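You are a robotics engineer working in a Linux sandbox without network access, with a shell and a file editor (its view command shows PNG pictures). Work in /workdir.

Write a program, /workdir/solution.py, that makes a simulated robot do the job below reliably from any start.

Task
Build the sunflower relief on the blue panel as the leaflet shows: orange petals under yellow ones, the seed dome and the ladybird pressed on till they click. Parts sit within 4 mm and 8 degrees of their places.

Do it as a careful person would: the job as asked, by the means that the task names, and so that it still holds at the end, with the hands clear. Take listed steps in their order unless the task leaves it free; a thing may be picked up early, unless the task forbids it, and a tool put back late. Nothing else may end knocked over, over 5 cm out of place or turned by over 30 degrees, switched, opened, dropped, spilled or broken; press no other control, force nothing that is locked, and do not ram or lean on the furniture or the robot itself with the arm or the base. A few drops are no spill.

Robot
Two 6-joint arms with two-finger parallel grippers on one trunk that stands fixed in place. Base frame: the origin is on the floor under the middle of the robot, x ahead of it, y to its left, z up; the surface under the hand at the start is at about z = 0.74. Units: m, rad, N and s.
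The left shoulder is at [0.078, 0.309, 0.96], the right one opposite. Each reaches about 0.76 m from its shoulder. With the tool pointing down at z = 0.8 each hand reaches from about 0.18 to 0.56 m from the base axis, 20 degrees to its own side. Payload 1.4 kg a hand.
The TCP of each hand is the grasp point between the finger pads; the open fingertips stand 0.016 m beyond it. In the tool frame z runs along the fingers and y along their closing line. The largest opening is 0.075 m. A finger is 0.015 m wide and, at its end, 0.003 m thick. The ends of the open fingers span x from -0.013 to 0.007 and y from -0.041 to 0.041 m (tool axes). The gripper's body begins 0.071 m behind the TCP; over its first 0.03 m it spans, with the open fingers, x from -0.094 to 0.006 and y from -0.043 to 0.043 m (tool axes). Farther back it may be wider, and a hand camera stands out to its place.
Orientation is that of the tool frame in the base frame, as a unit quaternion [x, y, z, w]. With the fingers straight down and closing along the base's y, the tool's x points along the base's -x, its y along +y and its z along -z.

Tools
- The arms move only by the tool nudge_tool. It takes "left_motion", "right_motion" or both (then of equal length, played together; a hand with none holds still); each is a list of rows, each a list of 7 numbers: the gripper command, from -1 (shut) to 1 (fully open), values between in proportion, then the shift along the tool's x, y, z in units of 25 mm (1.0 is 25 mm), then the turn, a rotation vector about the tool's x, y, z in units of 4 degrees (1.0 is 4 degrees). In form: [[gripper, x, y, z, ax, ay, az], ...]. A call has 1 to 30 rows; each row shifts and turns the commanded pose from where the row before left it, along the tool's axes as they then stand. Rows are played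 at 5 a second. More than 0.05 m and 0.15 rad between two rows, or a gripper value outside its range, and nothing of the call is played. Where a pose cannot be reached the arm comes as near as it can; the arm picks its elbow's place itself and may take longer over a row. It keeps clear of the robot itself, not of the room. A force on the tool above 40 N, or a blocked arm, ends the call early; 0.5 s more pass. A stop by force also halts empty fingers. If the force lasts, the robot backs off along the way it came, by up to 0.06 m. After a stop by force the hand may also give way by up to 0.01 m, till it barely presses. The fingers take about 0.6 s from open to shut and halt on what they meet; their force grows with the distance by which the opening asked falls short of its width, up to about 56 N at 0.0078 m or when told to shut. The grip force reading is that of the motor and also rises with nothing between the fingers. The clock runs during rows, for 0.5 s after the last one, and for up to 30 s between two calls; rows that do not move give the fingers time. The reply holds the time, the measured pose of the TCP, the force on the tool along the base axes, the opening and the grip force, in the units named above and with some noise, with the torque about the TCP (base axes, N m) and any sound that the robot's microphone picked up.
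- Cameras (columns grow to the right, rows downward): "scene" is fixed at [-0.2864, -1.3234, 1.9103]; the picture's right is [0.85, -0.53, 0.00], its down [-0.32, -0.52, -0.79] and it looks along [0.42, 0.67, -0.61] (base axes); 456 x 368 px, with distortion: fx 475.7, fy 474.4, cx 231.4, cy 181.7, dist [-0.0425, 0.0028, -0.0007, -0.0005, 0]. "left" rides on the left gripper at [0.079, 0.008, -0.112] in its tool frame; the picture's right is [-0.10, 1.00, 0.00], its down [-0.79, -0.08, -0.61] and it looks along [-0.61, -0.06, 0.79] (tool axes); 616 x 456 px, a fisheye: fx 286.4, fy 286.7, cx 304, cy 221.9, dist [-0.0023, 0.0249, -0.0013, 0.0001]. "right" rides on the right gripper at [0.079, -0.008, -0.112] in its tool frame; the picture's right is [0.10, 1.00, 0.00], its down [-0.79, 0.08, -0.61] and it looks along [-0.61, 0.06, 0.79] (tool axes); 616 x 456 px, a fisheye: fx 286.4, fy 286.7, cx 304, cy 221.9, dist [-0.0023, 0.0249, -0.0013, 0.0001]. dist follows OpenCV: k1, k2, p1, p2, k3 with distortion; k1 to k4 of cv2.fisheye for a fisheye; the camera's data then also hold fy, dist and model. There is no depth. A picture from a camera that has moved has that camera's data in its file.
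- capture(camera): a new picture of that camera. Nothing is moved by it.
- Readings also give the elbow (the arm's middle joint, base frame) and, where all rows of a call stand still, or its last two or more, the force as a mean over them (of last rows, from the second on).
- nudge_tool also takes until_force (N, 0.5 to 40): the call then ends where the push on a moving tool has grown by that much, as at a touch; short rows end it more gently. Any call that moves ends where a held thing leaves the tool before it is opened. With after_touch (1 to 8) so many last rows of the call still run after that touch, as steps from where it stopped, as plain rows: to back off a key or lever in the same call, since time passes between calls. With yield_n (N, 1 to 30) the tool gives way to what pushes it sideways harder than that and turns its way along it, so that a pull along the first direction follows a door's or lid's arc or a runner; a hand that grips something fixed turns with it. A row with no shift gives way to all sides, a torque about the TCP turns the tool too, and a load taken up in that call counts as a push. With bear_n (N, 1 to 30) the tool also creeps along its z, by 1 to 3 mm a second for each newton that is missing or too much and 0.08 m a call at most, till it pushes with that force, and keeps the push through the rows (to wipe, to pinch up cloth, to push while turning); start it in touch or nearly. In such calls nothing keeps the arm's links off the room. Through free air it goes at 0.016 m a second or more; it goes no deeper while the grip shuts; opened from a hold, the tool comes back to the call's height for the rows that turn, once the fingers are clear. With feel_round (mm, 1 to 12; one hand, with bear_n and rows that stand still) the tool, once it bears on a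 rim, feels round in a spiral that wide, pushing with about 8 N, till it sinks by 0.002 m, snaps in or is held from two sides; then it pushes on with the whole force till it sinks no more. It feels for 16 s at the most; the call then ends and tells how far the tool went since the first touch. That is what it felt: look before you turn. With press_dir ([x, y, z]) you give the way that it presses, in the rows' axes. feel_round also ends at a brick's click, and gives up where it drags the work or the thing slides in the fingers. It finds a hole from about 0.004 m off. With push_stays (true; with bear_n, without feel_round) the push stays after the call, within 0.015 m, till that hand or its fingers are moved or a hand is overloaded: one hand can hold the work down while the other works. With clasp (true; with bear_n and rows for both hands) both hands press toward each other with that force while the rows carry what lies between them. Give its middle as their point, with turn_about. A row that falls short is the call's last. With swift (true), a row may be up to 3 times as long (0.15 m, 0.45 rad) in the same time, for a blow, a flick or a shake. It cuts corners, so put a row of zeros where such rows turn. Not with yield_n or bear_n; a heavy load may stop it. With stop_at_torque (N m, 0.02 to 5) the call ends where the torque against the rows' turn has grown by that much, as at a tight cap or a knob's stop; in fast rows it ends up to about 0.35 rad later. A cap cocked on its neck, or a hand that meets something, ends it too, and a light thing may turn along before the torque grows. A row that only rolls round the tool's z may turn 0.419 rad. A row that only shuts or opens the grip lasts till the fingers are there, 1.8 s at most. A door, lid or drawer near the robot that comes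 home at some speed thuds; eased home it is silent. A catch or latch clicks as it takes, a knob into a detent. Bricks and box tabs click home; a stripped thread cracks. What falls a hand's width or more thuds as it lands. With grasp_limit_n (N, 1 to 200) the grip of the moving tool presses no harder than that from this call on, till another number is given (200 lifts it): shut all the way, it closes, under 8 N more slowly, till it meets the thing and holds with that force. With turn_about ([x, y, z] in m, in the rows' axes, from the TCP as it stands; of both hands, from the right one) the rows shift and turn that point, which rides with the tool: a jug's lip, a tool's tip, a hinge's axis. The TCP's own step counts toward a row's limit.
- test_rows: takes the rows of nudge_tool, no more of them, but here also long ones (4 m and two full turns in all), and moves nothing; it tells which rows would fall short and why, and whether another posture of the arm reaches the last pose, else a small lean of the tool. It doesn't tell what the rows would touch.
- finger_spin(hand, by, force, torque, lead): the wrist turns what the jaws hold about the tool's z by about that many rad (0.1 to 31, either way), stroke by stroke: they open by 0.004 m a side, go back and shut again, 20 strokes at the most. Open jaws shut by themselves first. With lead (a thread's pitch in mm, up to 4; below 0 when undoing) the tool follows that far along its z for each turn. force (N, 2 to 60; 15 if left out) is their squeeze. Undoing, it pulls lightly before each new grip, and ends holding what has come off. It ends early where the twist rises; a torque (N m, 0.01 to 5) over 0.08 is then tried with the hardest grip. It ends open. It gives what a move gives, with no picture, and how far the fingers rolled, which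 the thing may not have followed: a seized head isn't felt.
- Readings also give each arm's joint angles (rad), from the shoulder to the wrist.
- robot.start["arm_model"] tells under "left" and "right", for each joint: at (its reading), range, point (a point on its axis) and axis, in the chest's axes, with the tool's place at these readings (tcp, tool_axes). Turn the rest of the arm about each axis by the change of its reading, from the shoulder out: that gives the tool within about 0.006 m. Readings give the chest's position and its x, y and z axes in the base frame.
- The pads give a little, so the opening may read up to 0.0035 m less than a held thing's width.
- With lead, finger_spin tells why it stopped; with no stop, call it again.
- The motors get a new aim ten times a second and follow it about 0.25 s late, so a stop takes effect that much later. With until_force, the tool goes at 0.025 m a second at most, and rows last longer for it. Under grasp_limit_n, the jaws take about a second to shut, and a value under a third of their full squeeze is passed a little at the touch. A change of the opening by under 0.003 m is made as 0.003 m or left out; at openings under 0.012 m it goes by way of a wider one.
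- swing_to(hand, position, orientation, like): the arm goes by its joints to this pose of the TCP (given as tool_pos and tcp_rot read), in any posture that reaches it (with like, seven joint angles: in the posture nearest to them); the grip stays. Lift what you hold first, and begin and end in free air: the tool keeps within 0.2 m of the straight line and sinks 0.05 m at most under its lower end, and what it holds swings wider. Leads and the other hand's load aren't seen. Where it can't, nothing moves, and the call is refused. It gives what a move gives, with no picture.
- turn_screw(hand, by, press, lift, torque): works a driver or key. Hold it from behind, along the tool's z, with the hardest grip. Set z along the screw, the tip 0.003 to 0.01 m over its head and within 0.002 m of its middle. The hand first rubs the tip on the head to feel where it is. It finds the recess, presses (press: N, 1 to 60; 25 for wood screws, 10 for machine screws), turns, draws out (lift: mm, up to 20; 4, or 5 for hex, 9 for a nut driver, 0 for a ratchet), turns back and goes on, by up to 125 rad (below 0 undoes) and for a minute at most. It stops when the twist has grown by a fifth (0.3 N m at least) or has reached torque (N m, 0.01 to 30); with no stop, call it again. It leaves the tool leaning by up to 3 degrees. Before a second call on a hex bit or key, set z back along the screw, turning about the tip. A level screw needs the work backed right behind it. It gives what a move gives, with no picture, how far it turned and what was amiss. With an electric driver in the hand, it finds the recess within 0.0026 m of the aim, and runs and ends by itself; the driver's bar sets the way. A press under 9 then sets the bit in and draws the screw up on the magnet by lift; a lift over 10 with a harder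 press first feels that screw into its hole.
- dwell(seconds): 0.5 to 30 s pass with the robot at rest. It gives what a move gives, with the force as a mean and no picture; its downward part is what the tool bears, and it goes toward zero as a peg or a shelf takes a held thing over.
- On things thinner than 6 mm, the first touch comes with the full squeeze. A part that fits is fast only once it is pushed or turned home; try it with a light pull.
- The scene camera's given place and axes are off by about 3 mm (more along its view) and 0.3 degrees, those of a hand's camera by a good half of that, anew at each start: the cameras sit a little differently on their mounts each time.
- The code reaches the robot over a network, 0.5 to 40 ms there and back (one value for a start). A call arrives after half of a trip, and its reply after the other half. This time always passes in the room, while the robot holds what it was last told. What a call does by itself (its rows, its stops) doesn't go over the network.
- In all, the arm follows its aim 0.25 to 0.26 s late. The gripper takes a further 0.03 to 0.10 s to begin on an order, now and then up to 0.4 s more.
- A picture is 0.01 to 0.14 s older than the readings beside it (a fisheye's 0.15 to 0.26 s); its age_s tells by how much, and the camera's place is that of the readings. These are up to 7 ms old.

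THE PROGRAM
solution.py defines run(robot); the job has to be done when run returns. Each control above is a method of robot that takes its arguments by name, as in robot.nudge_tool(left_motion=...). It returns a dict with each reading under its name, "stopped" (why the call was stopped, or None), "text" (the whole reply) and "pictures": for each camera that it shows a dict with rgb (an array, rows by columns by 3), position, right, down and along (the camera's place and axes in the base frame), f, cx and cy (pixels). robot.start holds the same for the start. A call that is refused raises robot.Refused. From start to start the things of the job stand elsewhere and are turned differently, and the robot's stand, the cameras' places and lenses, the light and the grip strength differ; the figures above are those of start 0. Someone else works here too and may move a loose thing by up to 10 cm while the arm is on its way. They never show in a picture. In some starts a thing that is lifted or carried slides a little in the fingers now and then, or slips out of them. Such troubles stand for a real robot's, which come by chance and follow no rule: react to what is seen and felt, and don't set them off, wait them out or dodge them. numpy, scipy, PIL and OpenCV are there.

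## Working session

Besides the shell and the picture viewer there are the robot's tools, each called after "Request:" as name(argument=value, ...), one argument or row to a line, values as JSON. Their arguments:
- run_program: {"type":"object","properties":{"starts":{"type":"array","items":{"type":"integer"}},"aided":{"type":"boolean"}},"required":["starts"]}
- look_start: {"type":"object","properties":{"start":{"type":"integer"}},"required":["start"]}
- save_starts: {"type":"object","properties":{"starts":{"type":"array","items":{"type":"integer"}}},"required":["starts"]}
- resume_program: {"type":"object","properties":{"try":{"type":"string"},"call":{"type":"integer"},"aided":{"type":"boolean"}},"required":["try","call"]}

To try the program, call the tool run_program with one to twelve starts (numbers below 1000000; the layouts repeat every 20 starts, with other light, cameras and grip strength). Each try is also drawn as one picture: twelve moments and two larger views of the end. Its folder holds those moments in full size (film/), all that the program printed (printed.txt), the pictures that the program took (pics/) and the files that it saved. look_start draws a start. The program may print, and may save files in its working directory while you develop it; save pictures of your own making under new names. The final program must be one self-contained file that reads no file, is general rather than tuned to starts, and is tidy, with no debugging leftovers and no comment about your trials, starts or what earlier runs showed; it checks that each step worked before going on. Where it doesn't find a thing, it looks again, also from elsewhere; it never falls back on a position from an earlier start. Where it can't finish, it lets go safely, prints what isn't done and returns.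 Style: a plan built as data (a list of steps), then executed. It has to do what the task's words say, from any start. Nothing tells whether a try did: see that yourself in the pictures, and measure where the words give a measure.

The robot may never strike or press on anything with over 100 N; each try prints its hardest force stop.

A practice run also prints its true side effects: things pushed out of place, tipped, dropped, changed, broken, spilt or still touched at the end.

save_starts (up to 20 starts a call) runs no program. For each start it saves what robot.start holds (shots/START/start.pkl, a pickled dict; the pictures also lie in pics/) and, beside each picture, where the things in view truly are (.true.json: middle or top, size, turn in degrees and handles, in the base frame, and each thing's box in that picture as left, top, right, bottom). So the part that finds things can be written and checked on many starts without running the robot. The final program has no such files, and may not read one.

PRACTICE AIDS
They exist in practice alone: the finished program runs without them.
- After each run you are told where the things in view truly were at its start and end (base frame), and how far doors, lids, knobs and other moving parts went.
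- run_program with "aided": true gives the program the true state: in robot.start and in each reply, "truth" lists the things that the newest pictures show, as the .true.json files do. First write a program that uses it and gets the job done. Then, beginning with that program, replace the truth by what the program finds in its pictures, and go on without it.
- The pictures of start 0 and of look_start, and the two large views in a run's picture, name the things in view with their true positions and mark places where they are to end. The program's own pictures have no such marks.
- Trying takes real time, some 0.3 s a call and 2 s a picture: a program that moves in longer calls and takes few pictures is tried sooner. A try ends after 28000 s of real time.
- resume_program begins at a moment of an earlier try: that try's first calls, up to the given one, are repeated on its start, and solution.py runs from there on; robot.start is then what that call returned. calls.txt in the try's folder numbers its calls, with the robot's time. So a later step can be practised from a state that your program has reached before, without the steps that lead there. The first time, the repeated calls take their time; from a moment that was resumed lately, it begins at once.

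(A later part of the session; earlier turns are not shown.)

Request:
run_program(
  starts=[0,1,2,3,4,5,6,7,8,9],
  aided=true,
)

```text
start 0: the program ran to its end; ended at 44 s after 187 calls; force stops 0; side effects: none; picture: runs/011_start0/film.png
truly, at the start (base frame, m): blue relief panel middle [0.495, -0.189, 0.763], turned -93.0 degrees; orange petal middle [0.571, -0.015, 0.744], turned -85.0 degrees; orange petal middle [0.681, 0.234, 0.744], turned -175.0 degrees; orange petal middle [0.562, 0.208, 0.744], turned -59.0 degrees; orange petal middle [0.371, 0.104, 0.745], turned 8.0 degrees; orange petal middle [0.67, 0.022, 0.744], turned 17.0 degrees; orange petal middle [0.758, 0.113, 0.744], turned -81.0 degrees; yellow petal middle [0.37, 0.037, 0.745], turned 159.0 degrees; yellow petal middle [0.379, 0.194, 0.744], turned 105.0 degrees; yellow petal middle [0.467, 0.017, 0.744], turned -119.0 degrees; yellow petal middle [0.498, 0.102, 0.745], turned 17.0 degrees; yellow petal middle [0.467, 0.22, 0.744], turned -159.0 degrees; green leaf middle [0.364, -0.4, 0.744], turned -18.0 degrees; green leaf middle [0.419, -0.52, 0.744], turned 102.0 degrees; flower stem middle [0.54, -0.346, 0.744], turned -86.0 degrees; seed ring middle [0.659, -0.501, 0.744], turned 119.0 degrees
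truly, at the end (base frame, m): blue relief panel middle [0.495, -0.189, 0.763], turned -93.0 degrees; orange petal middle [0.571, -0.015, 0.744], turned -85.0 degrees; orange petal middle [0.681, 0.234, 0.744], turned -175.0 degrees; orange petal middle [0.562, 0.208, 0.744], turned -59.0 degrees; orange petal middle [0.371, 0.104, 0.745], turned 8.0 degrees; orange petal middle [0.67, 0.022, 0.744], turned 17.0 degrees; orange petal middle [0.758, 0.113, 0.744], turned -81.0 degrees; yellow petal middle [0.37, 0.037, 0.745], turned 159.0 degrees; yellow petal middle [0.379, 0.194, 0.744], turned 105.0 degrees; yellow petal middle [0.467, 0.017, 0.744], turned -119.0 degrees; yellow petal middle [0.498, 0.102, 0.745], turned 17.0 degrees; yellow petal middle [0.651, 0.127, 0.744], turned -71.0 degrees; yellow petal middle [0.467, 0.22, 0.744], turned -159.0 degrees; green leaf middle [0.364, -0.4, 0.744], turned -18.0 degrees; green leaf middle [0.419, -0.52, 0.744], turned 102.0 degrees; flower stem middle [0.54, -0.346, 0.744], turned -86.0 degrees
right hand would fall short: row 1 (row 1: the arm would meet the robot's body; short by 0.086 m and 0.0 rad; another posture of the arm reaches the last pose)
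756 0 -520 xx.......
756 0 -440 xxx......
756 0 -360 xxxxx....
756 0 -250 xxxxx....
756 0 0 xxx......
756 -90 -520 .........
756 -90 -440 xxxxxx...
756 -90 -360 xxxxxx...
756 -90 -250 JJJxxx...
756 -90 0 JJJJJJJJJ
800 0 -520 xx.......
800 0 -440 xxx......
800 0 -360 xxx......
800 0 -250 xxxxx....
800 0 0 xxx......
800 -90 -520 .........
800 -90 -440 xxxxxx...
800 -90 -360 xxxxxx...
800 -90 -250 Jxxxxx...
800 -90 0 JJJJJJJJJ

start 1: the program ran to its end; ended at 43 s after 28 calls; force stops 0; side effects: none; picture: runs/011_start1/film.png
truly, at the start (base frame, m): blue relief panel middle [0.412, -0.184, 0.763], turned -89.0 degrees; orange petal middle [0.33, -0.026, 0.745], turned -22.0 degrees; orange petal middle [0.437, 0.047, 0.745], turned -173.0 degrees; orange petal middle [0.456, 0.162, 0.744], turned -179.0 degrees; orange petal middle [0.295, 0.117, 0.744], turned 13.0 degrees; orange petal middle [0.657, 0.08, 0.744], turned -13.0 degrees; orange petal middle [0.579, 0.001, 0.745], turned -21.0 degrees; yellow petal middle [0.273, 0.049, 0.745], turned 169.0 degrees; yellow petal middle [0.321, 0.187, 0.744], turned 167.0 degrees; yellow petal middle [0.478, -0.011, 0.744], turned -180.0 degrees; yellow petal middle [0.395, 0.099, 0.745], turned -1.0 degrees; yellow petal middle [0.491, 0.225, 0.744], turned 23.0 degrees; yellow petal middle [0.599, 0.253, 0.744], turned 22.0 degrees; green leaf middle [0.314, -0.429, 0.744], turned 1.0 degrees; green leaf middle [0.546, -0.356, 0.744], turned -125.0 degrees; flower stem middle [0.343, -0.332, 0.744], turned 85.0 degrees
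truly, at the end (base frame, m): blue relief panel middle [0.412, -0.184, 0.763], turned -89.0 degrees; orange petal middle [0.33, -0.026, 0.745], turned -22.0 degrees; orange petal middle [0.437, 0.047, 0.745], turned -173.0 degrees; orange petal middle [0.456, 0.162, 0.744], turned -179.0 degrees; orange petal middle [0.295, 0.117, 0.744], turned 13.0 degrees; orange petal middle [0.657, 0.08, 0.744], turned -13.0 degrees; orange petal middle [0.579, 0.001, 0.745], turned -21.0 degrees; yellow petal middle [0.273, 0.049, 0.745], turned 169.0 degrees; yellow petal middle [0.321, 0.187, 0.744], turned 167.0 degrees; yellow petal middle [0.478, -0.011, 0.744], turned -180.0 degrees; yellow petal middle [0.395, 0.099, 0.745], turned -1.0 degrees; yellow petal middle [0.491, 0.225, 0.744], turned 23.0 degrees; yellow petal middle [0.599, 0.253, 0.744], turned 22.0 degrees; green leaf middle [0.314, -0.429, 0.744], turned 1.0 degrees; green leaf middle [0.546, -0.356, 0.744], turned -125.0 degrees; flower stem middle [0.343, -0.332, 0.744], turned 85.0 degrees

start 2: the program ran to its end; ended at 42 s after 28 calls; force stops 0; side effects: none; picture: runs/011_start2/film.png
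truly, at the start (base frame, m): blue relief panel middle [0.466, -0.124, 0.763], turned -91.0 degrees; orange petal middle [0.326, 0.024, 0.745], turned 6.0 degrees; orange petal middle [0.478, 0.165, 0.744], turned -88.0 degrees; orange petal middle [0.539, 0.171, 0.744], turned 92.0 degrees; orange petal middle [0.718, 0.151, 0.744], turned 135.0 degrees; orange petal middle [0.596, 0.09, 0.745], turned -169.0 degrees; orange petal middle [0.345, 0.297, 0.744], turned -20.0 degrees; yellow petal middle [0.32, 0.083, 0.744], turned 177.0 degrees; yellow petal middle [0.321, 0.212, 0.745], turned -166.0 degrees; yellow petal middle [0.426, 0.064, 0.745], turned -10.0 degrees; yellow petal middle [0.369, 0.147, 0.744], turned 4.0 degrees; yellow petal middle [0.528, 0.034, 0.745], turned 0.0 degrees; yellow petal middle [0.535, 0.277, 0.744], turned 24.0 degrees; green leaf middle [0.368, -0.32, 0.744], turned -14.0 degrees; green leaf middle [0.311, -0.406, 0.744], turned 178.0 degrees; flower stem middle [0.583, -0.418, 0.744], turned 93.0 degrees
truly, at the end (base frame, m): blue relief panel middle [0.466, -0.124, 0.763], turned -91.0 degrees; orange petal middle [0.326, 0.024, 0.745], turned 6.0 degrees; orange petal middle [0.478, 0.165, 0.744], turned -88.0 degrees; orange petal middle [0.539, 0.171, 0.744], turned 92.0 degrees; orange petal middle [0.718, 0.151, 0.744], turned 135.0 degrees; orange petal middle [0.596, 0.09, 0.745], turned -169.0 degrees; orange petal middle [0.345, 0.297, 0.744], turned -20.0 degrees; yellow petal middle [0.32, 0.083, 0.744], turned 177.0 degrees; yellow petal middle [0.321, 0.212, 0.745], turned -166.0 degrees; yellow petal middle [0.426, 0.064, 0.745], turned -10.0 degrees; yellow petal middle [0.369, 0.147, 0.744],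 turned 4.0 degrees; yellow petal middle [0.528, 0.034, 0.745], turned 0.0 degrees; yellow petal middle [0.535, 0.277, 0.744], turned 24.0 degrees; green leaf middle [0.368, -0.32, 0.744], turned -14.0 degrees; green leaf middle [0.311, -0.406, 0.744], turned 178.0 degrees; flower stem middle [0.583, -0.418, 0.744], turned 93.0 degrees

start 3: the program ran to its end; ended at 39 s after 28 calls; force stops 0; side effects: none; picture: runs/011_start3/film.png
truly, at the start (base frame, m): blue relief panel middle [0.411, -0.087, 0.763], turned -91.0 degrees; orange petal middle [0.337, 0.066, 0.744], turned -8.0 degrees; orange petal middle [0.314, 0.281, 0.744], turned -79.0 degrees; orange petal middle [0.407, 0.315, 0.745], turned 167.0 degrees; orange petal middle [0.283, 0.209, 0.745], turned 2.0 degrees; orange petal middle [0.601, 0.347, 0.744], turned 147.0 degrees; orange petal middle [0.509, 0.167, 0.744], turned 149.0 degrees; yellow petal middle [0.276, 0.142, 0.745], turned -160.0 degrees; yellow petal middle [0.272, 0.357, 0.744], turned -1.0 degrees; yellow petal middle [0.377, 0.145, 0.744], turned -22.0 degrees; yellow petal middle [0.394, 0.234, 0.745], turned -8.0 degrees; yellow petal middle [0.483, 0.077, 0.744], turned -3.0 degrees; yellow petal middle [0.562, 0.257, 0.745], turned 164.0 degrees; green leaf middle [0.294, -0.353, 0.744], turned 56.0 degrees; green leaf middle [0.523, -0.261, 0.744], turned -150.0 degrees; flower stem middle [0.346, -0.234, 0.744], turned 98.0 degrees
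truly, at the end (base frame, m): blue relief panel middle [0.411, -0.087, 0.763], turned -91.0 degrees; orange petal middle [0.337, 0.066, 0.744], turned -8.0 degrees; orange petal middle [0.314, 0.281, 0.744], turned -79.0 degrees; orange petal middle [0.407, 0.315, 0.745], turned 167.0 degrees; orange petal middle [0.283, 0.209, 0.745], turned 2.0 degrees; orange petal middle [0.601, 0.347, 0.744], turned 147.0 degrees; orange petal middle [0.509, 0.167, 0.744], turned 149.0 degrees; yellow petal middle [0.276, 0.142, 0.745], turned -160.0 degrees; yellow petal middle [0.272, 0.357, 0.744], turned -1.0 degrees; yellow petal middle [0.377, 0.145, 0.744], turned -22.0 degrees; yellow petal middle [0.394, 0.234, 0.745], turned -8.0 degrees; yellow petal middle [0.483, 0.077, 0.744], turned -3.0 degrees; yellow petal middle [0.562, 0.257, 0.745], turned 164.0 degrees; green leaf middle [0.294, -0.353, 0.744], turned 56.0 degrees; green leaf middle [0.523, -0.261, 0.744], turned -150.0 degrees; flower stem middle [0.346, -0.234, 0.744], turned 98.0 degrees

start 4: the program ran to its end; ended at 41 s after 28 calls; force stops 0; side effects: none; picture: runs/011_start4/film.png
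truly, at the start (base frame, m): blue relief panel middle [0.505, -0.275, 0.763], turned -90.0 degrees; orange petal middle [0.735, -0.05, 0.744], turned -121.0 degrees; orange petal middle [0.477, 0.107, 0.744], turned -101.0 degrees; orange petal middle [0.371, 0.021, 0.744], turned -98.0 degrees; orange petal middle [0.356, -0.122, 0.744], turned -172.0 degrees; orange petal middle [0.611, -0.06, 0.745], turned -180.0 degrees; orange petal middle [0.586, 0.114, 0.744], turned 57.0 degrees; yellow petal middle [0.475, -0.073, 0.745], turned -178.0 degrees; yellow petal middle [0.364, 0.133, 0.744], turned -2.0 degrees; yellow petal middle [0.471, -0.125, 0.745], turned -5.0 degrees; yellow petal middle [0.619, 0.021, 0.744], turned 177.0 degrees; yellow petal middle [0.57, -0.127, 0.745], turned 6.0 degrees; yellow petal middle [0.744, 0.132, 0.744], turned 125.0 degrees; green leaf middle [0.381, -0.509, 0.744], turned 27.0 degrees; green leaf middle [0.429, -0.591, 0.744], turned 163.0 degrees; flower stem middle [0.478, -0.425, 0.744], turned -85.0 degrees
truly, at the end (base frame, m): blue relief panel middle [0.505, -0.275, 0.763], turned -90.0 degrees; orange petal middle [0.735, -0.05, 0.744], turned -121.0 degrees; orange petal middle [0.477, 0.107, 0.744], turned -101.0 degrees; orange petal middle [0.371, 0.021, 0.744], turned -98.0 degrees; orange petal middle [0.356, -0.122, 0.744], turned -172.0 degrees; orange petal middle [0.611, -0.06, 0.745], turned -180.0 degrees; orange petal middle [0.586, 0.114, 0.744], turned 57.0 degrees; yellow petal middle [0.475, -0.073, 0.745], turned -178.0 degrees; yellow petal middle [0.364, 0.133, 0.744], turned -2.0 degrees; yellow petal middle [0.471, -0.125, 0.745], turned -5.0 degrees; yellow petal middle [0.619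, 0.021, 0.744], turned 177.0 degrees; yellow petal middle [0.57, -0.127, 0.745], turned 6.0 degrees; yellow petal middle [0.744, 0.132, 0.744], turned 125.0 degrees; green leaf middle [0.381, -0.509, 0.744], turned 27.0 degrees; green leaf middle [0.429, -0.591, 0.744], turned 163.0 degrees; flower stem middle [0.478, -0.425, 0.744], turned -85.0 degrees

start 5: the program ran to its end; ended at 40 s after 28 calls; force stops 0; side effects: none; picture: runs/011_start5/film.png
truly, at the start (base frame, m): blue relief panel middle [0.389, -0.234, 0.763], turned -91.0 degrees; orange petal middle [0.252, -0.041, 0.744], turned -112.0 degrees; orange petal middle [0.558, 0.19, 0.744], turned 151.0 degrees; orange petal middle [0.251, 0.2, 0.744], turned 159.0 degrees; orange petal middle [0.259, 0.045, 0.745], turned -2.0 degrees; orange petal middle [0.457, -0.006, 0.745], turned 177.0 degrees; orange petal middle [0.408, 0.104, 0.744], turned -173.0 degrees; yellow petal middle [0.357, 0.043, 0.744], turned 5.0 degrees; yellow petal middle [0.239, 0.117, 0.744], turned 13.0 degrees; yellow petal middle [0.353, -0.056, 0.744], turned 110.0 degrees; yellow petal middle [0.43, 0.175, 0.744], turned 167.0 degrees; yellow petal middle [0.442, -0.088, 0.744], turned 1.0 degrees; yellow petal middle [0.569, 0.061, 0.744], turned -61.0 degrees; green leaf middle [0.276, -0.464, 0.744], turned -14.0 degrees; green leaf middle [0.304, -0.534, 0.744], turned 178.0 degrees; flower stem middle [0.266, -0.382, 0.744], turned -96.0 degrees
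truly, at the end (base frame, m): blue relief panel middle [0.389, -0.234, 0.763], turned -91.0 degrees; orange petal middle [0.252, -0.041, 0.744], turned -112.0 degrees; orange petal middle [0.558, 0.19, 0.744], turned 151.0 degrees; orange petal middle [0.251, 0.2, 0.744], turned 159.0 degrees; orange petal middle [0.259, 0.045, 0.745], turned -2.0 degrees; orange petal middle [0.457, -0.006, 0.745], turned 177.0 degrees; orange petal middle [0.408, 0.104, 0.744], turned -173.0 degrees; yellow petal middle [0.357, 0.043, 0.744], turned 5.0 degrees; yellow petal middle [0.239, 0.117, 0.744], turned 13.0 degrees; yellow petal middle [0.353, -0.056, 0.744], turned 110.0 degrees; yellow petal middle [0.43, 0.175, 0.744], turned 167.0 degrees; yellow petal middle [0.442, -0.088, 0.744], turned 1.0 degrees; yellow petal middle [0.569, 0.061, 0.744], turned -61.0 degrees; green leaf middle [0.276, -0.464, 0.744], turned -14.0 degrees; green leaf middle [0.304, -0.534, 0.744], turned 178.0 degrees; flower stem middle [0.266, -0.382, 0.744], turned -96.0 degrees

start 6: the program ran to its end; ended at 41 s after 28 calls; force stops 0; side effects: none; picture: runs/011_start6/film.png
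truly, at the start (base frame, m): blue relief panel middle [0.362, -0.175, 0.763], turned -88.0 degrees; orange petal middle [0.235, -0.012, 0.745], turned 2.0 degrees; orange petal middle [0.372, 0.038, 0.745], turned -173.0 degrees; orange petal middle [0.329, 0.21, 0.744], turned 89.0 degrees; orange petal middle [0.241, 0.136, 0.744], turned 152.0 degrees; orange petal middle [0.546, 0.124, 0.744], turned 92.0 degrees; orange petal middle [0.467, 0.121, 0.745], turned -3.0 degrees; yellow petal middle [0.257, 0.056, 0.745], turned -179.0 degrees; yellow petal middle [0.234, 0.257, 0.744], turned -2.0 degrees; yellow petal middle [0.373, -0.016, 0.745], turned 2.0 degrees; yellow petal middle [0.364, 0.114, 0.744], turned -141.0 degrees; yellow petal middle [0.494, 0.002, 0.744], turned -26.0 degrees; yellow petal middle [0.414, 0.206, 0.744], turned -155.0 degrees; green leaf middle [0.224, -0.409, 0.744], turned 55.0 degrees; green leaf middle [0.605, -0.413, 0.744], turned -80.0 degrees; flower stem middle [0.252, -0.329, 0.744], turned -88.0 degrees
truly, at the end (base frame, m): blue relief panel middle [0.362, -0.175, 0.763], turned -88.0 degrees; orange petal middle [0.235, -0.012, 0.745], turned 2.0 degrees; orange petal middle [0.372, 0.038, 0.745], turned -173.0 degrees; orange petal middle [0.329, 0.21, 0.744], turned 89.0 degrees; orange petal middle [0.241, 0.136, 0.744], turned 152.0 degrees; orange petal middle [0.546, 0.124, 0.744], turned 92.0 degrees; orange petal middle [0.467, 0.121, 0.745], turned -3.0 degrees; yellow petal middle [0.257, 0.056, 0.745], turned -179.0 degrees; yellow petal middle [0.234, 0.257, 0.744], turned -2.0 degrees; yellow petal middle [0.373, -0.016, 0.745], turned 2.0 degrees; yellow petal middle [0.364, 0.114, 0.744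], turned -141.0 degrees; yellow petal middle [0.494, 0.002, 0.744], turned -26.0 degrees; yellow petal middle [0.414, 0.206, 0.744], turned -155.0 degrees; green leaf middle [0.224, -0.409, 0.744], turned 55.0 degrees; green leaf middle [0.605, -0.413, 0.744], turned -80.0 degrees; flower stem middle [0.252, -0.329, 0.744], turned -88.0 degrees

start 7: the program ran to its end; ended at 39 s after 28 calls; force stops 0; side effects: none; picture: runs/011_start7/film.png
truly, at the start (base frame, m): blue relief panel middle [0.405, -0.125, 0.763], turned -90.0 degrees; orange petal middle [0.263, 0.033, 0.745], turned -2.0 degrees; orange petal middle [0.429, 0.101, 0.744], turned -163.0 degrees; orange petal middle [0.372, 0.328, 0.744], turned 96.0 degrees; orange petal middle [0.273, 0.171, 0.744], turned -41.0 degrees; orange petal middle [0.666, 0.139, 0.744], turned 167.0 degrees; orange petal middle [0.52, 0.276, 0.744], turned 100.0 degrees; yellow petal middle [0.322, 0.083, 0.745], turned 176.0 degrees; yellow petal middle [0.258, 0.273, 0.744], turned 59.0 degrees; yellow petal middle [0.416, 0.028, 0.745], turned -9.0 degrees; yellow petal middle [0.5, 0.18, 0.744], turned 20.0 degrees; yellow petal middle [0.53, 0.1, 0.744], turned 173.0 degrees; yellow petal middle [0.625, 0.25, 0.744], turned -115.0 degrees; green leaf middle [0.266, -0.376, 0.744], turned -5.0 degrees; green leaf middle [0.572, -0.394, 0.744], turned 101.0 degrees; flower stem middle [0.296, -0.29, 0.744], turned -87.0 degrees
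truly, at the end (base frame, m): blue relief panel middle [0.405, -0.125, 0.763], turned -90.0 degrees; orange petal middle [0.263, 0.033, 0.745], turned -2.0 degrees; orange petal middle [0.429, 0.101, 0.744], turned -163.0 degrees; orange petal middle [0.372, 0.328, 0.744], turned 96.0 degrees; orange petal middle [0.273, 0.171, 0.744], turned -41.0 degrees; orange petal middle [0.666, 0.139, 0.744], turned 167.0 degrees; orange petal middle [0.52, 0.276, 0.744], turned 100.0 degrees; yellow petal middle [0.322, 0.083, 0.745], turned 176.0 degrees; yellow petal middle [0.258, 0.273, 0.744], turned 59.0 degrees; yellow petal middle [0.416, 0.028, 0.745], turned -9.0 degrees; yellow petal middle [0.5, 0.18, 0.744], turned 20.0 degrees; yellow petal middle [0.53, 0.1, 0.744], turned 173.0 degrees; yellow petal middle [0.625, 0.25, 0.744], turned -115.0 degrees; green leaf middle [0.266, -0.376, 0.744], turned -5.0 degrees; green leaf middle [0.572, -0.394, 0.744], turned 101.0 degrees; flower stem middle [0.296, -0.29, 0.744], turned -87.0 degrees

start 8: the program ran to its end; ended at 41 s after 28 calls; force stops 0; side effects: none; picture: runs/011_start8/film.png
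truly, at the start (base frame, m): blue relief panel middle [0.364, -0.119, 0.763], turned -91.0 degrees; orange petal middle [0.222, 0.032, 0.745], turned 2.0 degrees; orange petal middle [0.594, 0.108, 0.744], turned 168.0 degrees; orange petal middle [0.256, 0.275, 0.744], turned -21.0 degrees; orange petal middle [0.233, 0.205, 0.745], turned 11.0 degrees; orange petal middle [0.464, 0.111, 0.744], turned -3.0 degrees; orange petal middle [0.628, 0.186, 0.744], turned -161.0 degrees; yellow petal middle [0.215, 0.13, 0.745], turned 170.0 degrees; yellow petal middle [0.313, 0.136, 0.744], turned -83.0 degrees; yellow petal middle [0.349, 0.025, 0.745], turned -1.0 degrees; yellow petal middle [0.423, 0.285, 0.744], turned -157.0 degrees; yellow petal middle [0.525, 0.027, 0.745], turned 3.0 degrees; yellow petal middle [0.501, 0.202, 0.745], turned -163.0 degrees; green leaf middle [0.498, -0.372, 0.744], turned 92.0 degrees; green leaf middle [0.334, -0.45, 0.744], turned -18.0 degrees; flower stem middle [0.265, -0.315, 0.744], turned 153.0 degrees
truly, at the end (base frame, m): blue relief panel middle [0.364, -0.119, 0.763], turned -91.0 degrees; orange petal middle [0.222, 0.032, 0.745], turned 2.0 degrees; orange petal middle [0.594, 0.108, 0.744], turned 168.0 degrees; orange petal middle [0.256, 0.275, 0.744], turned -21.0 degrees; orange petal middle [0.233, 0.205, 0.745], turned 11.0 degrees; orange petal middle [0.464, 0.111, 0.744], turned -3.0 degrees; orange petal middle [0.628, 0.186, 0.744], turned -161.0 degrees; yellow petal middle [0.215, 0.13, 0.745], turned 170.0 degrees; yellow petal middle [0.313, 0.136, 0.744], turned -83.0 degrees; yellow petal middle [0.349, 0.025, 0.745], turned -1.0 degrees; yellow petal middle [0.423, 0.285, 0.744],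 turned -157.0 degrees; yellow petal middle [0.525, 0.027, 0.745], turned 3.0 degrees; yellow petal middle [0.501, 0.202, 0.745], turned -163.0 degrees; green leaf middle [0.498, -0.372, 0.744], turned 92.0 degrees; green leaf middle [0.334, -0.45, 0.744], turned -18.0 degrees; flower stem middle [0.265, -0.315, 0.744], turned 153.0 degrees

start 9: the program ran to its end; ended at 41 s after 28 calls; force stops 0; side effects: none; picture: runs/011_start9/film.png
truly, at the start (base frame, m): blue relief panel middle [0.433, -0.131, 0.763], turned -89.0 degrees; orange petal middle [0.27, 0.024, 0.745], turned -15.0 degrees; orange petal middle [0.278, 0.169, 0.744], turned 167.0 degrees; orange petal middle [0.417, 0.284, 0.744], turned -26.0 degrees; orange petal middle [0.379, 0.214, 0.744], turned -169.0 degrees; orange petal middle [0.538, 0.081, 0.745], turned -176.0 degrees; orange petal middle [0.684, 0.16, 0.744], turned 88.0 degrees; yellow petal middle [0.272, 0.087, 0.744], turned 4.0 degrees; yellow petal middle [0.277, 0.273, 0.744], turned -132.0 degrees; yellow petal middle [0.409, 0.067, 0.745], turned -30.0 degrees; yellow petal middle [0.48, 0.149, 0.744], turned 177.0 degrees; yellow petal middle [0.514, 0.026, 0.745], turned 10.0 degrees; yellow petal middle [0.54, 0.219, 0.744], turned 155.0 degrees; green leaf middle [0.316, -0.34, 0.744], turned -177.0 degrees; green leaf middle [0.444, -0.423, 0.744], turned -62.0 degrees; flower stem middle [0.288, -0.278, 0.744], turned -88.0 degrees
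truly, at the end (base frame, m): blue relief panel middle [0.433, -0.131, 0.763], turned -89.0 degrees; orange petal middle [0.27, 0.024, 0.745], turned -15.0 degrees; orange petal middle [0.278, 0.169, 0.744], turned 167.0 degrees; orange petal middle [0.417, 0.284, 0.744], turned -26.0 degrees; orange petal middle [0.379, 0.214, 0.744], turned -169.0 degrees; orange petal middle [0.538, 0.081, 0.745], turned -176.0 degrees; orange petal middle [0.684, 0.16, 0.744], turned 88.0 degrees; yellow petal middle [0.272, 0.087, 0.744], turned 4.0 degrees; yellow petal middle [0.277, 0.273, 0.744], turned -132.0 degrees; yellow petal middle [0.409, 0.067, 0.745], turned -30.0 degrees; yellow petal middle [0.48, 0.149, 0.744], turned 177.0 degrees; yellow petal middle [0.514, 0.026, 0.745], turned 10.0 degrees; yellow petal middle [0.54, 0.219, 0.744], turned 155.0 degrees; green leaf middle [0.316, -0.34, 0.744], turned -177.0 degrees; green leaf middle [0.444, -0.423, 0.744], turned -62.0 degrees; flower stem middle [0.288, -0.278, 0.744], turned -88.0 degrees
```

Request:
run_program(
  starts=[10,11,12,13,14,15,16,17,18,19],
  aided=true,
)

```text
start 10: the program ran to its end; ended at 41 s after 28 calls; force stops 0; side effects: none; picture: runs/012_start10/film.png
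truly, at the start (base frame, m): blue relief panel middle [0.356, -0.229, 0.763], turned -87.0 degrees; orange petal middle [0.214, 0.153, 0.744], turned 17.0 degrees; orange petal middle [0.323, -0.049, 0.744], turned -164.0 degrees; orange petal middle [0.325, 0.237, 0.744], turned -96.0 degrees; orange petal middle [0.249, 0.079, 0.745], turned -12.0 degrees; orange petal middle [0.627, 0.074, 0.744], turned -67.0 degrees; orange petal middle [0.498, 0.112, 0.744], turned -171.0 degrees; yellow petal middle [0.223, -0.014, 0.744], turned 51.0 degrees; yellow petal middle [0.366, 0.014, 0.744], turned 177.0 degrees; yellow petal middle [0.425, -0.072, 0.744], turned 170.0 degrees; yellow petal middle [0.375, 0.09, 0.744], turned -127.0 degrees; yellow petal middle [0.528, 0.2, 0.744], turned -35.0 degrees; yellow petal middle [0.477, 0.025, 0.744], turned -18.0 degrees; green leaf middle [0.245, -0.422, 0.744], turned -54.0 degrees; green leaf middle [0.215, -0.546, 0.744], turned 175.0 degrees; flower stem middle [0.292, -0.574, 0.744], turned 168.0 degrees
truly, at the end (base frame, m): blue relief panel middle [0.356, -0.229, 0.763], turned -87.0 degrees; orange petal middle [0.214, 0.153, 0.744], turned 17.0 degrees; orange petal middle [0.323, -0.049, 0.744], turned -164.0 degrees; orange petal middle [0.325, 0.237, 0.744], turned -96.0 degrees; orange petal middle [0.249, 0.079, 0.745], turned -12.0 degrees; orange petal middle [0.627, 0.074, 0.744], turned -67.0 degrees; orange petal middle [0.498, 0.112, 0.744], turned -171.0 degrees; yellow petal middle [0.223, -0.014, 0.744], turned 51.0 degrees; yellow petal middle [0.366, 0.014, 0.744], turned 177.0 degrees; yellow petal middle [0.425, -0.072, 0.744], turned 170.0 degrees; yellow petal middle [0.375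, 0.09, 0.744], turned -127.0 degrees; yellow petal middle [0.528, 0.2, 0.744], turned -35.0 degrees; yellow petal middle [0.477, 0.025, 0.744], turned -18.0 degrees; green leaf middle [0.245, -0.422, 0.744], turned -54.0 degrees; green leaf middle [0.215, -0.546, 0.744], turned 175.0 degrees; flower stem middle [0.292, -0.574, 0.744], turned 168.0 degrees

start 11: the program ran to its end; ended at 39 s after 28 calls; force stops 0; side effects: none; picture: runs/012_start11/film.png
truly, at the start (base frame, m): blue relief panel middle [0.455, -0.125, 0.763], turned -90.0 degrees; orange petal middle [0.316, 0.04, 0.745], turned -4.0 degrees; orange petal middle [0.442, 0.108, 0.745], turned 177.0 degrees; orange petal middle [0.449, 0.219, 0.744], turned -171.0 degrees; orange petal middle [0.332, 0.172, 0.745], turned 2.0 degrees; orange petal middle [0.596, 0.091, 0.745], turned 152.0 degrees; orange petal middle [0.589, 0.164, 0.745], turned 0.0 degrees; yellow petal middle [0.305, 0.106, 0.745], turned 174.0 degrees; yellow petal middle [0.412, 0.292, 0.745], turned 161.0 degrees; yellow petal middle [0.447, 0.045, 0.745], turned -24.0 degrees; yellow petal middle [0.447, 0.159, 0.745], turned 0.0 degrees; yellow petal middle [0.561, 0.027, 0.745], turned 2.0 degrees; yellow petal middle [0.666, 0.248, 0.744], turned 106.0 degrees; green leaf middle [0.419, -0.362, 0.744], turned 9.0 degrees; green leaf middle [0.48, -0.441, 0.744], turned -167.0 degrees; flower stem middle [0.44, -0.276, 0.744], turned -79.0 degrees
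truly, at the end (base frame, m): blue relief panel middle [0.455, -0.125, 0.763], turned -90.0 degrees; orange petal middle [0.316, 0.04, 0.745], turned -4.0 degrees; orange petal middle [0.442, 0.108, 0.745], turned 177.0 degrees; orange petal middle [0.449, 0.219, 0.744], turned -171.0 degrees; orange petal middle [0.332, 0.172, 0.745], turned 2.0 degrees; orange petal middle [0.596, 0.091, 0.745], turned 152.0 degrees; orange petal middle [0.589, 0.164, 0.745], turned 0.0 degrees; yellow petal middle [0.305, 0.106, 0.745], turned 174.0 degrees; yellow petal middle [0.412, 0.292, 0.745], turned 161.0 degrees; yellow petal middle [0.447, 0.045, 0.745], turned -24.0 degrees; yellow petal middle [0.447, 0.159, 0.745], turned 0.0 degrees; yellow petal middle [0.561, 0.027, 0.745], turned 2.0 degrees; yellow petal middle [0.666, 0.248, 0.744], turned 106.0 degrees; green leaf middle [0.419, -0.362, 0.744], turned 9.0 degrees; green leaf middle [0.48, -0.441, 0.744], turned -167.0 degrees; flower stem middle [0.44, -0.276, 0.744], turned -79.0 degrees

start 12: the program ran to its end; ended at 41 s after 28 calls; force stops 0; side effects: none; picture: runs/012_start12/film.png
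truly, at the start (base frame, m): blue relief panel middle [0.385, -0.224, 0.763], turned -89.0 degrees; orange petal middle [0.281, -0.06, 0.745], turned 4.0 degrees; orange petal middle [0.398, -0.011, 0.745], turned -172.0 degrees; orange petal middle [0.367, 0.158, 0.744], turned 75.0 degrees; orange petal middle [0.273, 0.091, 0.745], turned -15.0 degrees; orange petal middle [0.513, -0.006, 0.744], turned 162.0 degrees; orange petal middle [0.508, 0.055, 0.745], turned -3.0 degrees; yellow petal middle [0.264, 0.021, 0.745], turned 160.0 degrees; yellow petal middle [0.285, 0.175, 0.744], turned -110.0 degrees; yellow petal middle [0.386, -0.077, 0.745], turned -5.0 degrees; yellow petal middle [0.381, 0.064, 0.744], turned -153.0 degrees; yellow petal middle [0.532, -0.07, 0.745], turned -5.0 degrees; yellow petal middle [0.549, 0.151, 0.744], turned 60.0 degrees; green leaf middle [0.371, -0.547, 0.744], turned 139.0 degrees; green leaf middle [0.258, -0.493, 0.744], turned -86.0 degrees; flower stem middle [0.353, -0.366, 0.744], turned -94.0 degrees
truly, at the end (base frame, m): blue relief panel middle [0.385, -0.224, 0.763], turned -89.0 degrees; orange petal middle [0.281, -0.06, 0.745], turned 4.0 degrees; orange petal middle [0.398, -0.011, 0.745], turned -172.0 degrees; orange petal middle [0.367, 0.158, 0.744], turned 75.0 degrees; orange petal middle [0.273, 0.091, 0.745], turned -15.0 degrees; orange petal middle [0.513, -0.006, 0.744], turned 162.0 degrees; orange petal middle [0.508, 0.055, 0.745], turned -3.0 degrees; yellow petal middle [0.264, 0.021, 0.745], turned 160.0 degrees; yellow petal middle [0.285, 0.175, 0.744], turned -110.0 degrees; yellow petal middle [0.386, -0.077, 0.745], turned -5.0 degrees; yellow petal middle [0.381, 0.064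, 0.744], turned -153.0 degrees; yellow petal middle [0.532, -0.07, 0.745], turned -5.0 degrees; yellow petal middle [0.549, 0.151, 0.744], turned 60.0 degrees; green leaf middle [0.371, -0.547, 0.744], turned 139.0 degrees; green leaf middle [0.258, -0.493, 0.744], turned -86.0 degrees; flower stem middle [0.353, -0.366, 0.744], turned -94.0 degrees

start 13: the program ran to its end; ended at 40 s after 28 calls; force stops 0; side effects: none; picture: runs/012_start13/film.png
truly, at the start (base frame, m): blue relief panel middle [0.355, -0.225, 0.763], turned -90.0 degrees; orange petal middle [0.462, 0.031, 0.744], turned 73.0 degrees; orange petal middle [0.379, -0.01, 0.745], turned 176.0 degrees; orange petal middle [0.347, 0.17, 0.744], turned 134.0 degrees; orange petal middle [0.27, 0.045, 0.744], turned -164.0 degrees; orange petal middle [0.579, 0.052, 0.744], turned 177.0 degrees; orange petal middle [0.213, 0.106, 0.744], turned 2.0 degrees; yellow petal middle [0.227, -0.044, 0.744], turned 9.0 degrees; yellow petal middle [0.22, 0.189, 0.744], turned -169.0 degrees; yellow petal middle [0.359, -0.063, 0.745], turned -6.0 degrees; yellow petal middle [0.564, 0.214, 0.744], turned -25.0 degrees; yellow petal middle [0.466, -0.065, 0.745], turned 1.0 degrees; yellow petal middle [0.483, 0.116, 0.745], turned 173.0 degrees; green leaf middle [0.212, -0.493, 0.744], turned 1.0 degrees; green leaf middle [0.415, -0.49, 0.744], turned 3.0 degrees; flower stem middle [0.284, -0.398, 0.744], turned 76.0 degrees
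truly, at the end (base frame, m): blue relief panel middle [0.355, -0.225, 0.763], turned -90.0 degrees; orange petal middle [0.462, 0.031, 0.744], turned 73.0 degrees; orange petal middle [0.379, -0.01, 0.745], turned 176.0 degrees; orange petal middle [0.347, 0.17, 0.744], turned 134.0 degrees; orange petal middle [0.27, 0.045, 0.744], turned -164.0 degrees; orange petal middle [0.579, 0.052, 0.744], turned 177.0 degrees; orange petal middle [0.213, 0.106, 0.744], turned 2.0 degrees; yellow petal middle [0.227, -0.044, 0.744], turned 9.0 degrees; yellow petal middle [0.22, 0.189, 0.744], turned -169.0 degrees; yellow petal middle [0.359, -0.063, 0.745], turned -6.0 degrees; yellow petal middle [0.564, 0.214, 0.744], turned -25.0 degrees; yellow petal middle [0.466, -0.065, 0.745], turned 1.0 degrees; yellow petal middle [0.483, 0.116, 0.745], turned 173.0 degrees; green leaf middle [0.212, -0.493, 0.744], turned 1.0 degrees; green leaf middle [0.415, -0.49, 0.744], turned 3.0 degrees; flower stem middle [0.284, -0.398, 0.744], turned 76.0 degrees

start 14: the program ran to its end; ended at 41 s after 28 calls; force stops 0; side effects: none; picture: runs/012_start14/film.png
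truly, at the start (base frame, m): blue relief panel middle [0.399, -0.269, 0.763], turned -89.0 degrees; orange petal middle [0.318, -0.113, 0.744], turned 11.0 degrees; orange petal middle [0.387, -0.05, 0.745], turned -169.0 degrees; orange petal middle [0.399, 0.131, 0.744], turned -178.0 degrees; orange petal middle [0.282, 0.13, 0.744], turned 41.0 degrees; orange petal middle [0.397, 0.028, 0.744], turned 27.0 degrees; orange petal middle [0.495, -0.044, 0.745], turned 5.0 degrees; yellow petal middle [0.283, -0.057, 0.745], turned 178.0 degrees; yellow petal middle [0.263, 0.022, 0.744], turned 78.0 degrees; yellow petal middle [0.588, -0.094, 0.744], turned 87.0 degrees; yellow petal middle [0.671, 0.145, 0.744], turned 28.0 degrees; yellow petal middle [0.507, -0.108, 0.745], turned 6.0 degrees; yellow petal middle [0.491, 0.043, 0.744], turned -82.0 degrees; green leaf middle [0.4, -0.509, 0.744], turned -5.0 degrees; green leaf middle [0.272, -0.572, 0.744], turned -162.0 degrees; flower stem middle [0.308, -0.425, 0.744], turned -100.0 degrees
truly, at the end (base frame, m): blue relief panel middle [0.399, -0.269, 0.763], turned -89.0 degrees; orange petal middle [0.318, -0.113, 0.744], turned 11.0 degrees; orange petal middle [0.387, -0.05, 0.745], turned -169.0 degrees; orange petal middle [0.399, 0.131, 0.744], turned -178.0 degrees; orange petal middle [0.282, 0.13, 0.744], turned 41.0 degrees; orange petal middle [0.397, 0.028, 0.744], turned 27.0 degrees; orange petal middle [0.495, -0.044, 0.745], turned 5.0 degrees; yellow petal middle [0.283, -0.057, 0.745], turned 178.0 degrees; yellow petal middle [0.263, 0.022, 0.744], turned 78.0 degrees; yellow petal middle [0.588, -0.094, 0.744], turned 87.0 degrees; yellow petal middle [0.671, 0.145, 0.744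], turned 28.0 degrees; yellow petal middle [0.507, -0.108, 0.745], turned 6.0 degrees; yellow petal middle [0.491, 0.043, 0.744], turned -82.0 degrees; green leaf middle [0.4, -0.509, 0.744], turned -5.0 degrees; green leaf middle [0.272, -0.572, 0.744], turned -162.0 degrees; flower stem middle [0.308, -0.425, 0.744], turned -100.0 degrees

start 15: the program ran to its end; ended at 41 s after 28 calls; force stops 0; side effects: none; picture: runs/012_start15/film.png
truly, at the start (base frame, m): blue relief panel middle [0.417, -0.076, 0.763], turned -88.0 degrees; orange petal middle [0.257, 0.075, 0.745], turned -2.0 degrees; orange petal middle [0.414, 0.157, 0.745], turned 179.0 degrees; orange petal middle [0.449, 0.295, 0.744], turned 98.0 degrees; orange petal middle [0.282, 0.227, 0.745], turned 9.0 degrees; orange petal middle [0.579, 0.153, 0.745], turned 169.0 degrees; orange petal middle [0.518, 0.214, 0.745], turned -4.0 degrees; yellow petal middle [0.318, 0.13, 0.745], turned -178.0 degrees; yellow petal middle [0.29, 0.313, 0.744], turned 129.0 degrees; yellow petal middle [0.401, 0.08, 0.745], turned -3.0 degrees; yellow petal middle [0.391, 0.209, 0.745], turned 2.0 degrees; yellow petal middle [0.525, 0.086, 0.745], turned -11.0 degrees; yellow petal middle [0.632, 0.251, 0.744], turned 15.0 degrees; green leaf middle [0.425, -0.24, 0.744], turned 177.0 degrees; green leaf middle [0.288, -0.331, 0.744], turned -71.0 degrees; flower stem middle [0.225, -0.304, 0.744], turned -177.0 degrees
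truly, at the end (base frame, m): blue relief panel middle [0.417, -0.076, 0.763], turned -88.0 degrees; orange petal middle [0.257, 0.075, 0.745], turned -2.0 degrees; orange petal middle [0.414, 0.157, 0.745], turned 179.0 degrees; orange petal middle [0.449, 0.295, 0.744], turned 98.0 degrees; orange petal middle [0.282, 0.227, 0.745], turned 9.0 degrees; orange petal middle [0.579, 0.153, 0.745], turned 169.0 degrees; orange petal middle [0.518, 0.214, 0.745], turned -4.0 degrees; yellow petal middle [0.318, 0.13, 0.745], turned -178.0 degrees; yellow petal middle [0.29, 0.313, 0.744], turned 129.0 degrees; yellow petal middle [0.401, 0.08, 0.745], turned -3.0 degrees; yellow petal middle [0.391, 0.209, 0.745], turned 2.0 degrees; yellow petal middle [0.632, 0.251, 0.744], turned 15.0 degrees; green leaf middle [0.425, -0.24, 0.744], turned 177.0 degrees; green leaf middle [0.288, -0.331, 0.744], turned -71.0 degrees; flower stem middle [0.225, -0.304, 0.744], turned -177.0 degrees; seed ring middle [0.405, -0.366, 0.744], turned -105.0 degrees

start 16: the program ran to its end; ended at 41 s after 28 calls; force stops 0; side effects: none; picture: runs/012_start16/film.png
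truly, at the start (base frame, m): blue relief panel middle [0.334, -0.234, 0.763], turned -90.0 degrees; orange petal middle [0.271, -0.068, 0.745], turned 1.0 degrees; orange petal middle [0.412, 0.007, 0.745], turned -162.0 degrees; orange petal middle [0.314, 0.117, 0.745], turned 168.0 degrees; orange petal middle [0.227, 0.055, 0.745], turned 8.0 degrees; orange petal middle [0.505, -0.078, 0.744], turned -5.0 degrees; orange petal middle [0.408, 0.134, 0.744], turned 73.0 degrees; yellow petal middle [0.292, -0.016, 0.745], turned 179.0 degrees; yellow petal middle [0.322, 0.184, 0.744], turned 173.0 degrees; yellow petal middle [0.57, 0.035, 0.744], turned -52.0 degrees; yellow petal middle [0.213, 0.181, 0.744], turned -50.0 degrees; yellow petal middle [0.375, -0.088, 0.744], turned 3.0 degrees; yellow petal middle [0.673, 0.024, 0.744], turned -170.0 degrees; green leaf middle [0.192, -0.484, 0.744], turned -77.0 degrees; green leaf middle [0.286, -0.575, 0.744], turned -166.0 degrees; flower stem middle [0.407, -0.397, 0.744], turned -95.0 degrees
truly, at the end (base frame, m): blue relief panel middle [0.334, -0.234, 0.763], turned -90.0 degrees; orange petal middle [0.271, -0.068, 0.745], turned 1.0 degrees; orange petal middle [0.412, 0.007, 0.745], turned -162.0 degrees; orange petal middle [0.314, 0.117, 0.745], turned 168.0 degrees; orange petal middle [0.227, 0.055, 0.745], turned 8.0 degrees; orange petal middle [0.505, -0.078, 0.744], turned -5.0 degrees; orange petal middle [0.408, 0.134, 0.744], turned 73.0 degrees; yellow petal middle [0.292, -0.016, 0.745], turned 179.0 degrees; yellow petal middle [0.322, 0.184, 0.744], turned 173.0 degrees; yellow petal middle [0.57, 0.035, 0.744], turned -52.0 degrees; yellow petal middle [0.213, 0.181,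 0.744], turned -50.0 degrees; yellow petal middle [0.375, -0.088, 0.744], turned 3.0 degrees; yellow petal middle [0.673, 0.024, 0.744], turned -170.0 degrees; green leaf middle [0.192, -0.484, 0.744], turned -77.0 degrees; green leaf middle [0.286, -0.575, 0.744], turned -166.0 degrees; flower stem middle [0.407, -0.397, 0.744], turned -95.0 degrees

start 17: the program ran to its end; ended at 42 s after 28 calls; force stops 0; side effects: none; picture: runs/012_start17/film.png
truly, at the start (base frame, m): blue relief panel middle [0.478, -0.168, 0.763], turned -90.0 degrees; orange petal middle [0.393, -0.01, 0.744], turned -3.0 degrees; orange petal middle [0.498, 0.028, 0.745], turned 179.0 degrees; orange petal middle [0.434, 0.238, 0.744], turned -3.0 degrees; orange petal middle [0.592, 0.109, 0.744], turned -173.0 degrees; orange petal middle [0.61, 0.047, 0.745], turned 175.0 degrees; orange petal middle [0.727, 0.125, 0.744], turned 73.0 degrees; yellow petal middle [0.383, 0.043, 0.745], turned 178.0 degrees; yellow petal middle [0.347, 0.16, 0.744], turned -92.0 degrees; yellow petal middle [0.497, -0.023, 0.745], turned -3.0 degrees; yellow petal middle [0.472, 0.133, 0.744], turned -122.0 degrees; yellow petal middle [0.635, -0.008, 0.745], turned 1.0 degrees; yellow petal middle [0.585, 0.193, 0.744], turned -150.0 degrees; green leaf middle [0.483, -0.464, 0.744], turned -16.0 degrees; green leaf middle [0.355, -0.48, 0.744], turned -177.0 degrees; flower stem middle [0.62, -0.371, 0.744], turned -6.0 degrees
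truly, at the end (base frame, m): blue relief panel middle [0.478, -0.168, 0.763], turned -90.0 degrees; orange petal middle [0.393, -0.01, 0.744], turned -3.0 degrees; orange petal middle [0.498, 0.028, 0.745], turned 179.0 degrees; orange petal middle [0.434, 0.238, 0.744], turned -3.0 degrees; orange petal middle [0.592, 0.109, 0.744], turned -173.0 degrees; orange petal middle [0.61, 0.047, 0.745], turned 175.0 degrees; orange petal middle [0.727, 0.125, 0.744], turned 73.0 degrees; yellow petal middle [0.383, 0.043, 0.745], turned 178.0 degrees; yellow petal middle [0.347, 0.16, 0.744], turned -92.0 degrees; yellow petal middle [0.497, -0.023, 0.745], turned -3.0 degrees; yellow petal middle [0.472, 0.133, 0.744], turned -122.0 degrees; yellow petal middle [0.635, -0.008, 0.745], turned 1.0 degrees; yellow petal middle [0.585, 0.193, 0.744], turned -150.0 degrees; green leaf middle [0.483, -0.464, 0.744], turned -16.0 degrees; green leaf middle [0.355, -0.48, 0.744], turned -177.0 degrees; flower stem middle [0.62, -0.371, 0.744], turned -6.0 degrees

start 18: the program ran to its end; ended at 41 s after 28 calls; force stops 0; side effects: none; picture: runs/012_start18/film.png
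truly, at the start (base frame, m): blue relief panel middle [0.397, -0.18, 0.763], turned -89.0 degrees; orange petal middle [0.269, -0.033, 0.745], turned 2.0 degrees; orange petal middle [0.412, 0.042, 0.745], turned -175.0 degrees; orange petal middle [0.516, 0.138, 0.744], turned -134.0 degrees; orange petal middle [0.274, 0.116, 0.745], turned -19.0 degrees; orange petal middle [0.514, 0.03, 0.745], turned 174.0 degrees; orange petal middle [0.319, 0.24, 0.744], turned 3.0 degrees; yellow petal middle [0.272, 0.03, 0.744], turned -169.0 degrees; yellow petal middle [0.305, 0.183, 0.745], turned -171.0 degrees; yellow petal middle [0.414, -0.021, 0.744], turned 171.0 degrees; yellow petal middle [0.399, 0.148, 0.744], turned 113.0 degrees; yellow petal middle [0.513, -0.021, 0.745], turned 0.0 degrees; yellow petal middle [0.418, 0.237, 0.744], turned 4.0 degrees; green leaf middle [0.344, -0.423, 0.744], turned 3.0 degrees; green leaf middle [0.252, -0.468, 0.744], turned -176.0 degrees; flower stem middle [0.315, -0.348, 0.744], turned 91.0 degrees
truly, at the end (base frame, m): blue relief panel middle [0.397, -0.18, 0.763], turned -89.0 degrees; orange petal middle [0.269, -0.033, 0.745], turned 2.0 degrees; orange petal middle [0.412, 0.042, 0.745], turned -175.0 degrees; orange petal middle [0.516, 0.138, 0.744], turned -134.0 degrees; orange petal middle [0.274, 0.116, 0.745], turned -19.0 degrees; orange petal middle [0.514, 0.03, 0.745], turned 174.0 degrees; orange petal middle [0.319, 0.24, 0.744], turned 3.0 degrees; yellow petal middle [0.272, 0.03, 0.744], turned -169.0 degrees; yellow petal middle [0.305, 0.183, 0.745], turned -171.0 degrees; yellow petal middle [0.414, -0.021, 0.744], turned 171.0 degrees; yellow petal middle [0.399, 0.148, 0.744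], turned 113.0 degrees; yellow petal middle [0.513, -0.021, 0.745], turned 0.0 degrees; yellow petal middle [0.418, 0.237, 0.744], turned 4.0 degrees; green leaf middle [0.344, -0.423, 0.744], turned 3.0 degrees; green leaf middle [0.252, -0.468, 0.744], turned -176.0 degrees; flower stem middle [0.315, -0.348, 0.744], turned 91.0 degrees

start 19: the program ran to its end; ended at 41 s after 28 calls; force stops 0; side effects: none; picture: runs/012_start19/film.png
truly, at the start (base frame, m): blue relief panel middle [0.356, -0.243, 0.763], turned -90.0 degrees; orange petal middle [0.231, -0.081, 0.745], turned 2.0 degrees; orange petal middle [0.345, -0.072, 0.745], turned 165.0 degrees; orange petal middle [0.338, 0.155, 0.744], turned 24.0 degrees; orange petal middle [0.231, 0.073, 0.745], turned -4.0 degrees; orange petal middle [0.517, -0.076, 0.744], turned -92.0 degrees; orange petal middle [0.501, 0.052, 0.745], turned -3.0 degrees; yellow petal middle [0.346, 0.006, 0.744], turned -172.0 degrees; yellow petal middle [0.215, 0.017, 0.745], turned -174.0 degrees; yellow petal middle [0.445, -0.053, 0.744], turned -114.0 degrees; yellow petal middle [0.362, 0.079, 0.745], turned -18.0 degrees; yellow petal middle [0.604, 0.154, 0.744], turned 112.0 degrees; yellow petal middle [0.463, 0.154, 0.745], turned 165.0 degrees; green leaf middle [0.303, -0.526, 0.744], turned 177.0 degrees; green leaf middle [0.212, -0.515, 0.744], turned -55.0 degrees; flower stem middle [0.27, -0.392, 0.744], turned 94.0 degrees
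truly, at the end (base frame, m): blue relief panel middle [0.356, -0.243, 0.763], turned -90.0 degrees; orange petal middle [0.231, -0.081, 0.745], turned 2.0 degrees; orange petal middle [0.345, -0.072, 0.745], turned 165.0 degrees; orange petal middle [0.338, 0.155, 0.744], turned 24.0 degrees; orange petal middle [0.231, 0.073, 0.745], turned -4.0 degrees; orange petal middle [0.517, -0.076, 0.744], turned -92.0 degrees; orange petal middle [0.501, 0.052, 0.745], turned -3.0 degrees; yellow petal middle [0.346, 0.006, 0.744], turned -172.0 degrees; yellow petal middle [0.215, 0.017, 0.745], turned -174.0 degrees; yellow petal middle [0.445, -0.053, 0.744], turned -114.0 degrees; yellow petal middle [0.362, 0.079, 0.745], turned -18.0 degrees; yellow petal middle [0.604, 0.154, 0.744], turned 112.0 degrees; yellow petal middle [0.463, 0.154, 0.745], turned 165.0 degrees; green leaf middle [0.303, -0.526, 0.744], turned 177.0 degrees; green leaf middle [0.212, -0.515, 0.744], turned -55.0 degrees; flower stem middle [0.27, -0.392, 0.744], turned 94.0 degrees
```

```bash
cd /workdir; ls runs | tail -22 | tr '\n' ' '; grep -n "SURVEY" -A6 src/e_world.py | tail -9
```

```text
010_start16 010_start19 011_start0 011_start1 011_start2 011_start3 011_start4 011_start5 011_start6 011_start7 011_start8 011_start9 012_start10 012_start11 012_start12 012_start13 012_start14 012_start15 012_start16 012_start17 012_start18 012_start19 152:SURVEY = {
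153-    'right': ((-55, 260, 890, 0, 8, -10), (-25, 300, 890, 0, -8, 10), (-25, 440, 890, 15, -8, -25), (5, 430, 900, 15, 0, 30),
154-              (5, 290, 860, -5, -8, -10), (35, 340, 890, 5, 8, 40), (35, 460, 900, 20, 8, 30)),
155-    'left': ((-10, 480, 980, 22, 0, -10), (-30, 500, 970, 22, -8, -10), (-50, 450, 940, 12, 8, -40),
156-             (-45, 330, 940, 0, -8, -30), (-25, 380, 960, 8, 8, 20), (-5, 290, 980, 5, 0, 10)),
157-}
158-PARKED = {'right': (-35, 270, 900), 'left': (5, 260, 980, 5)}
```

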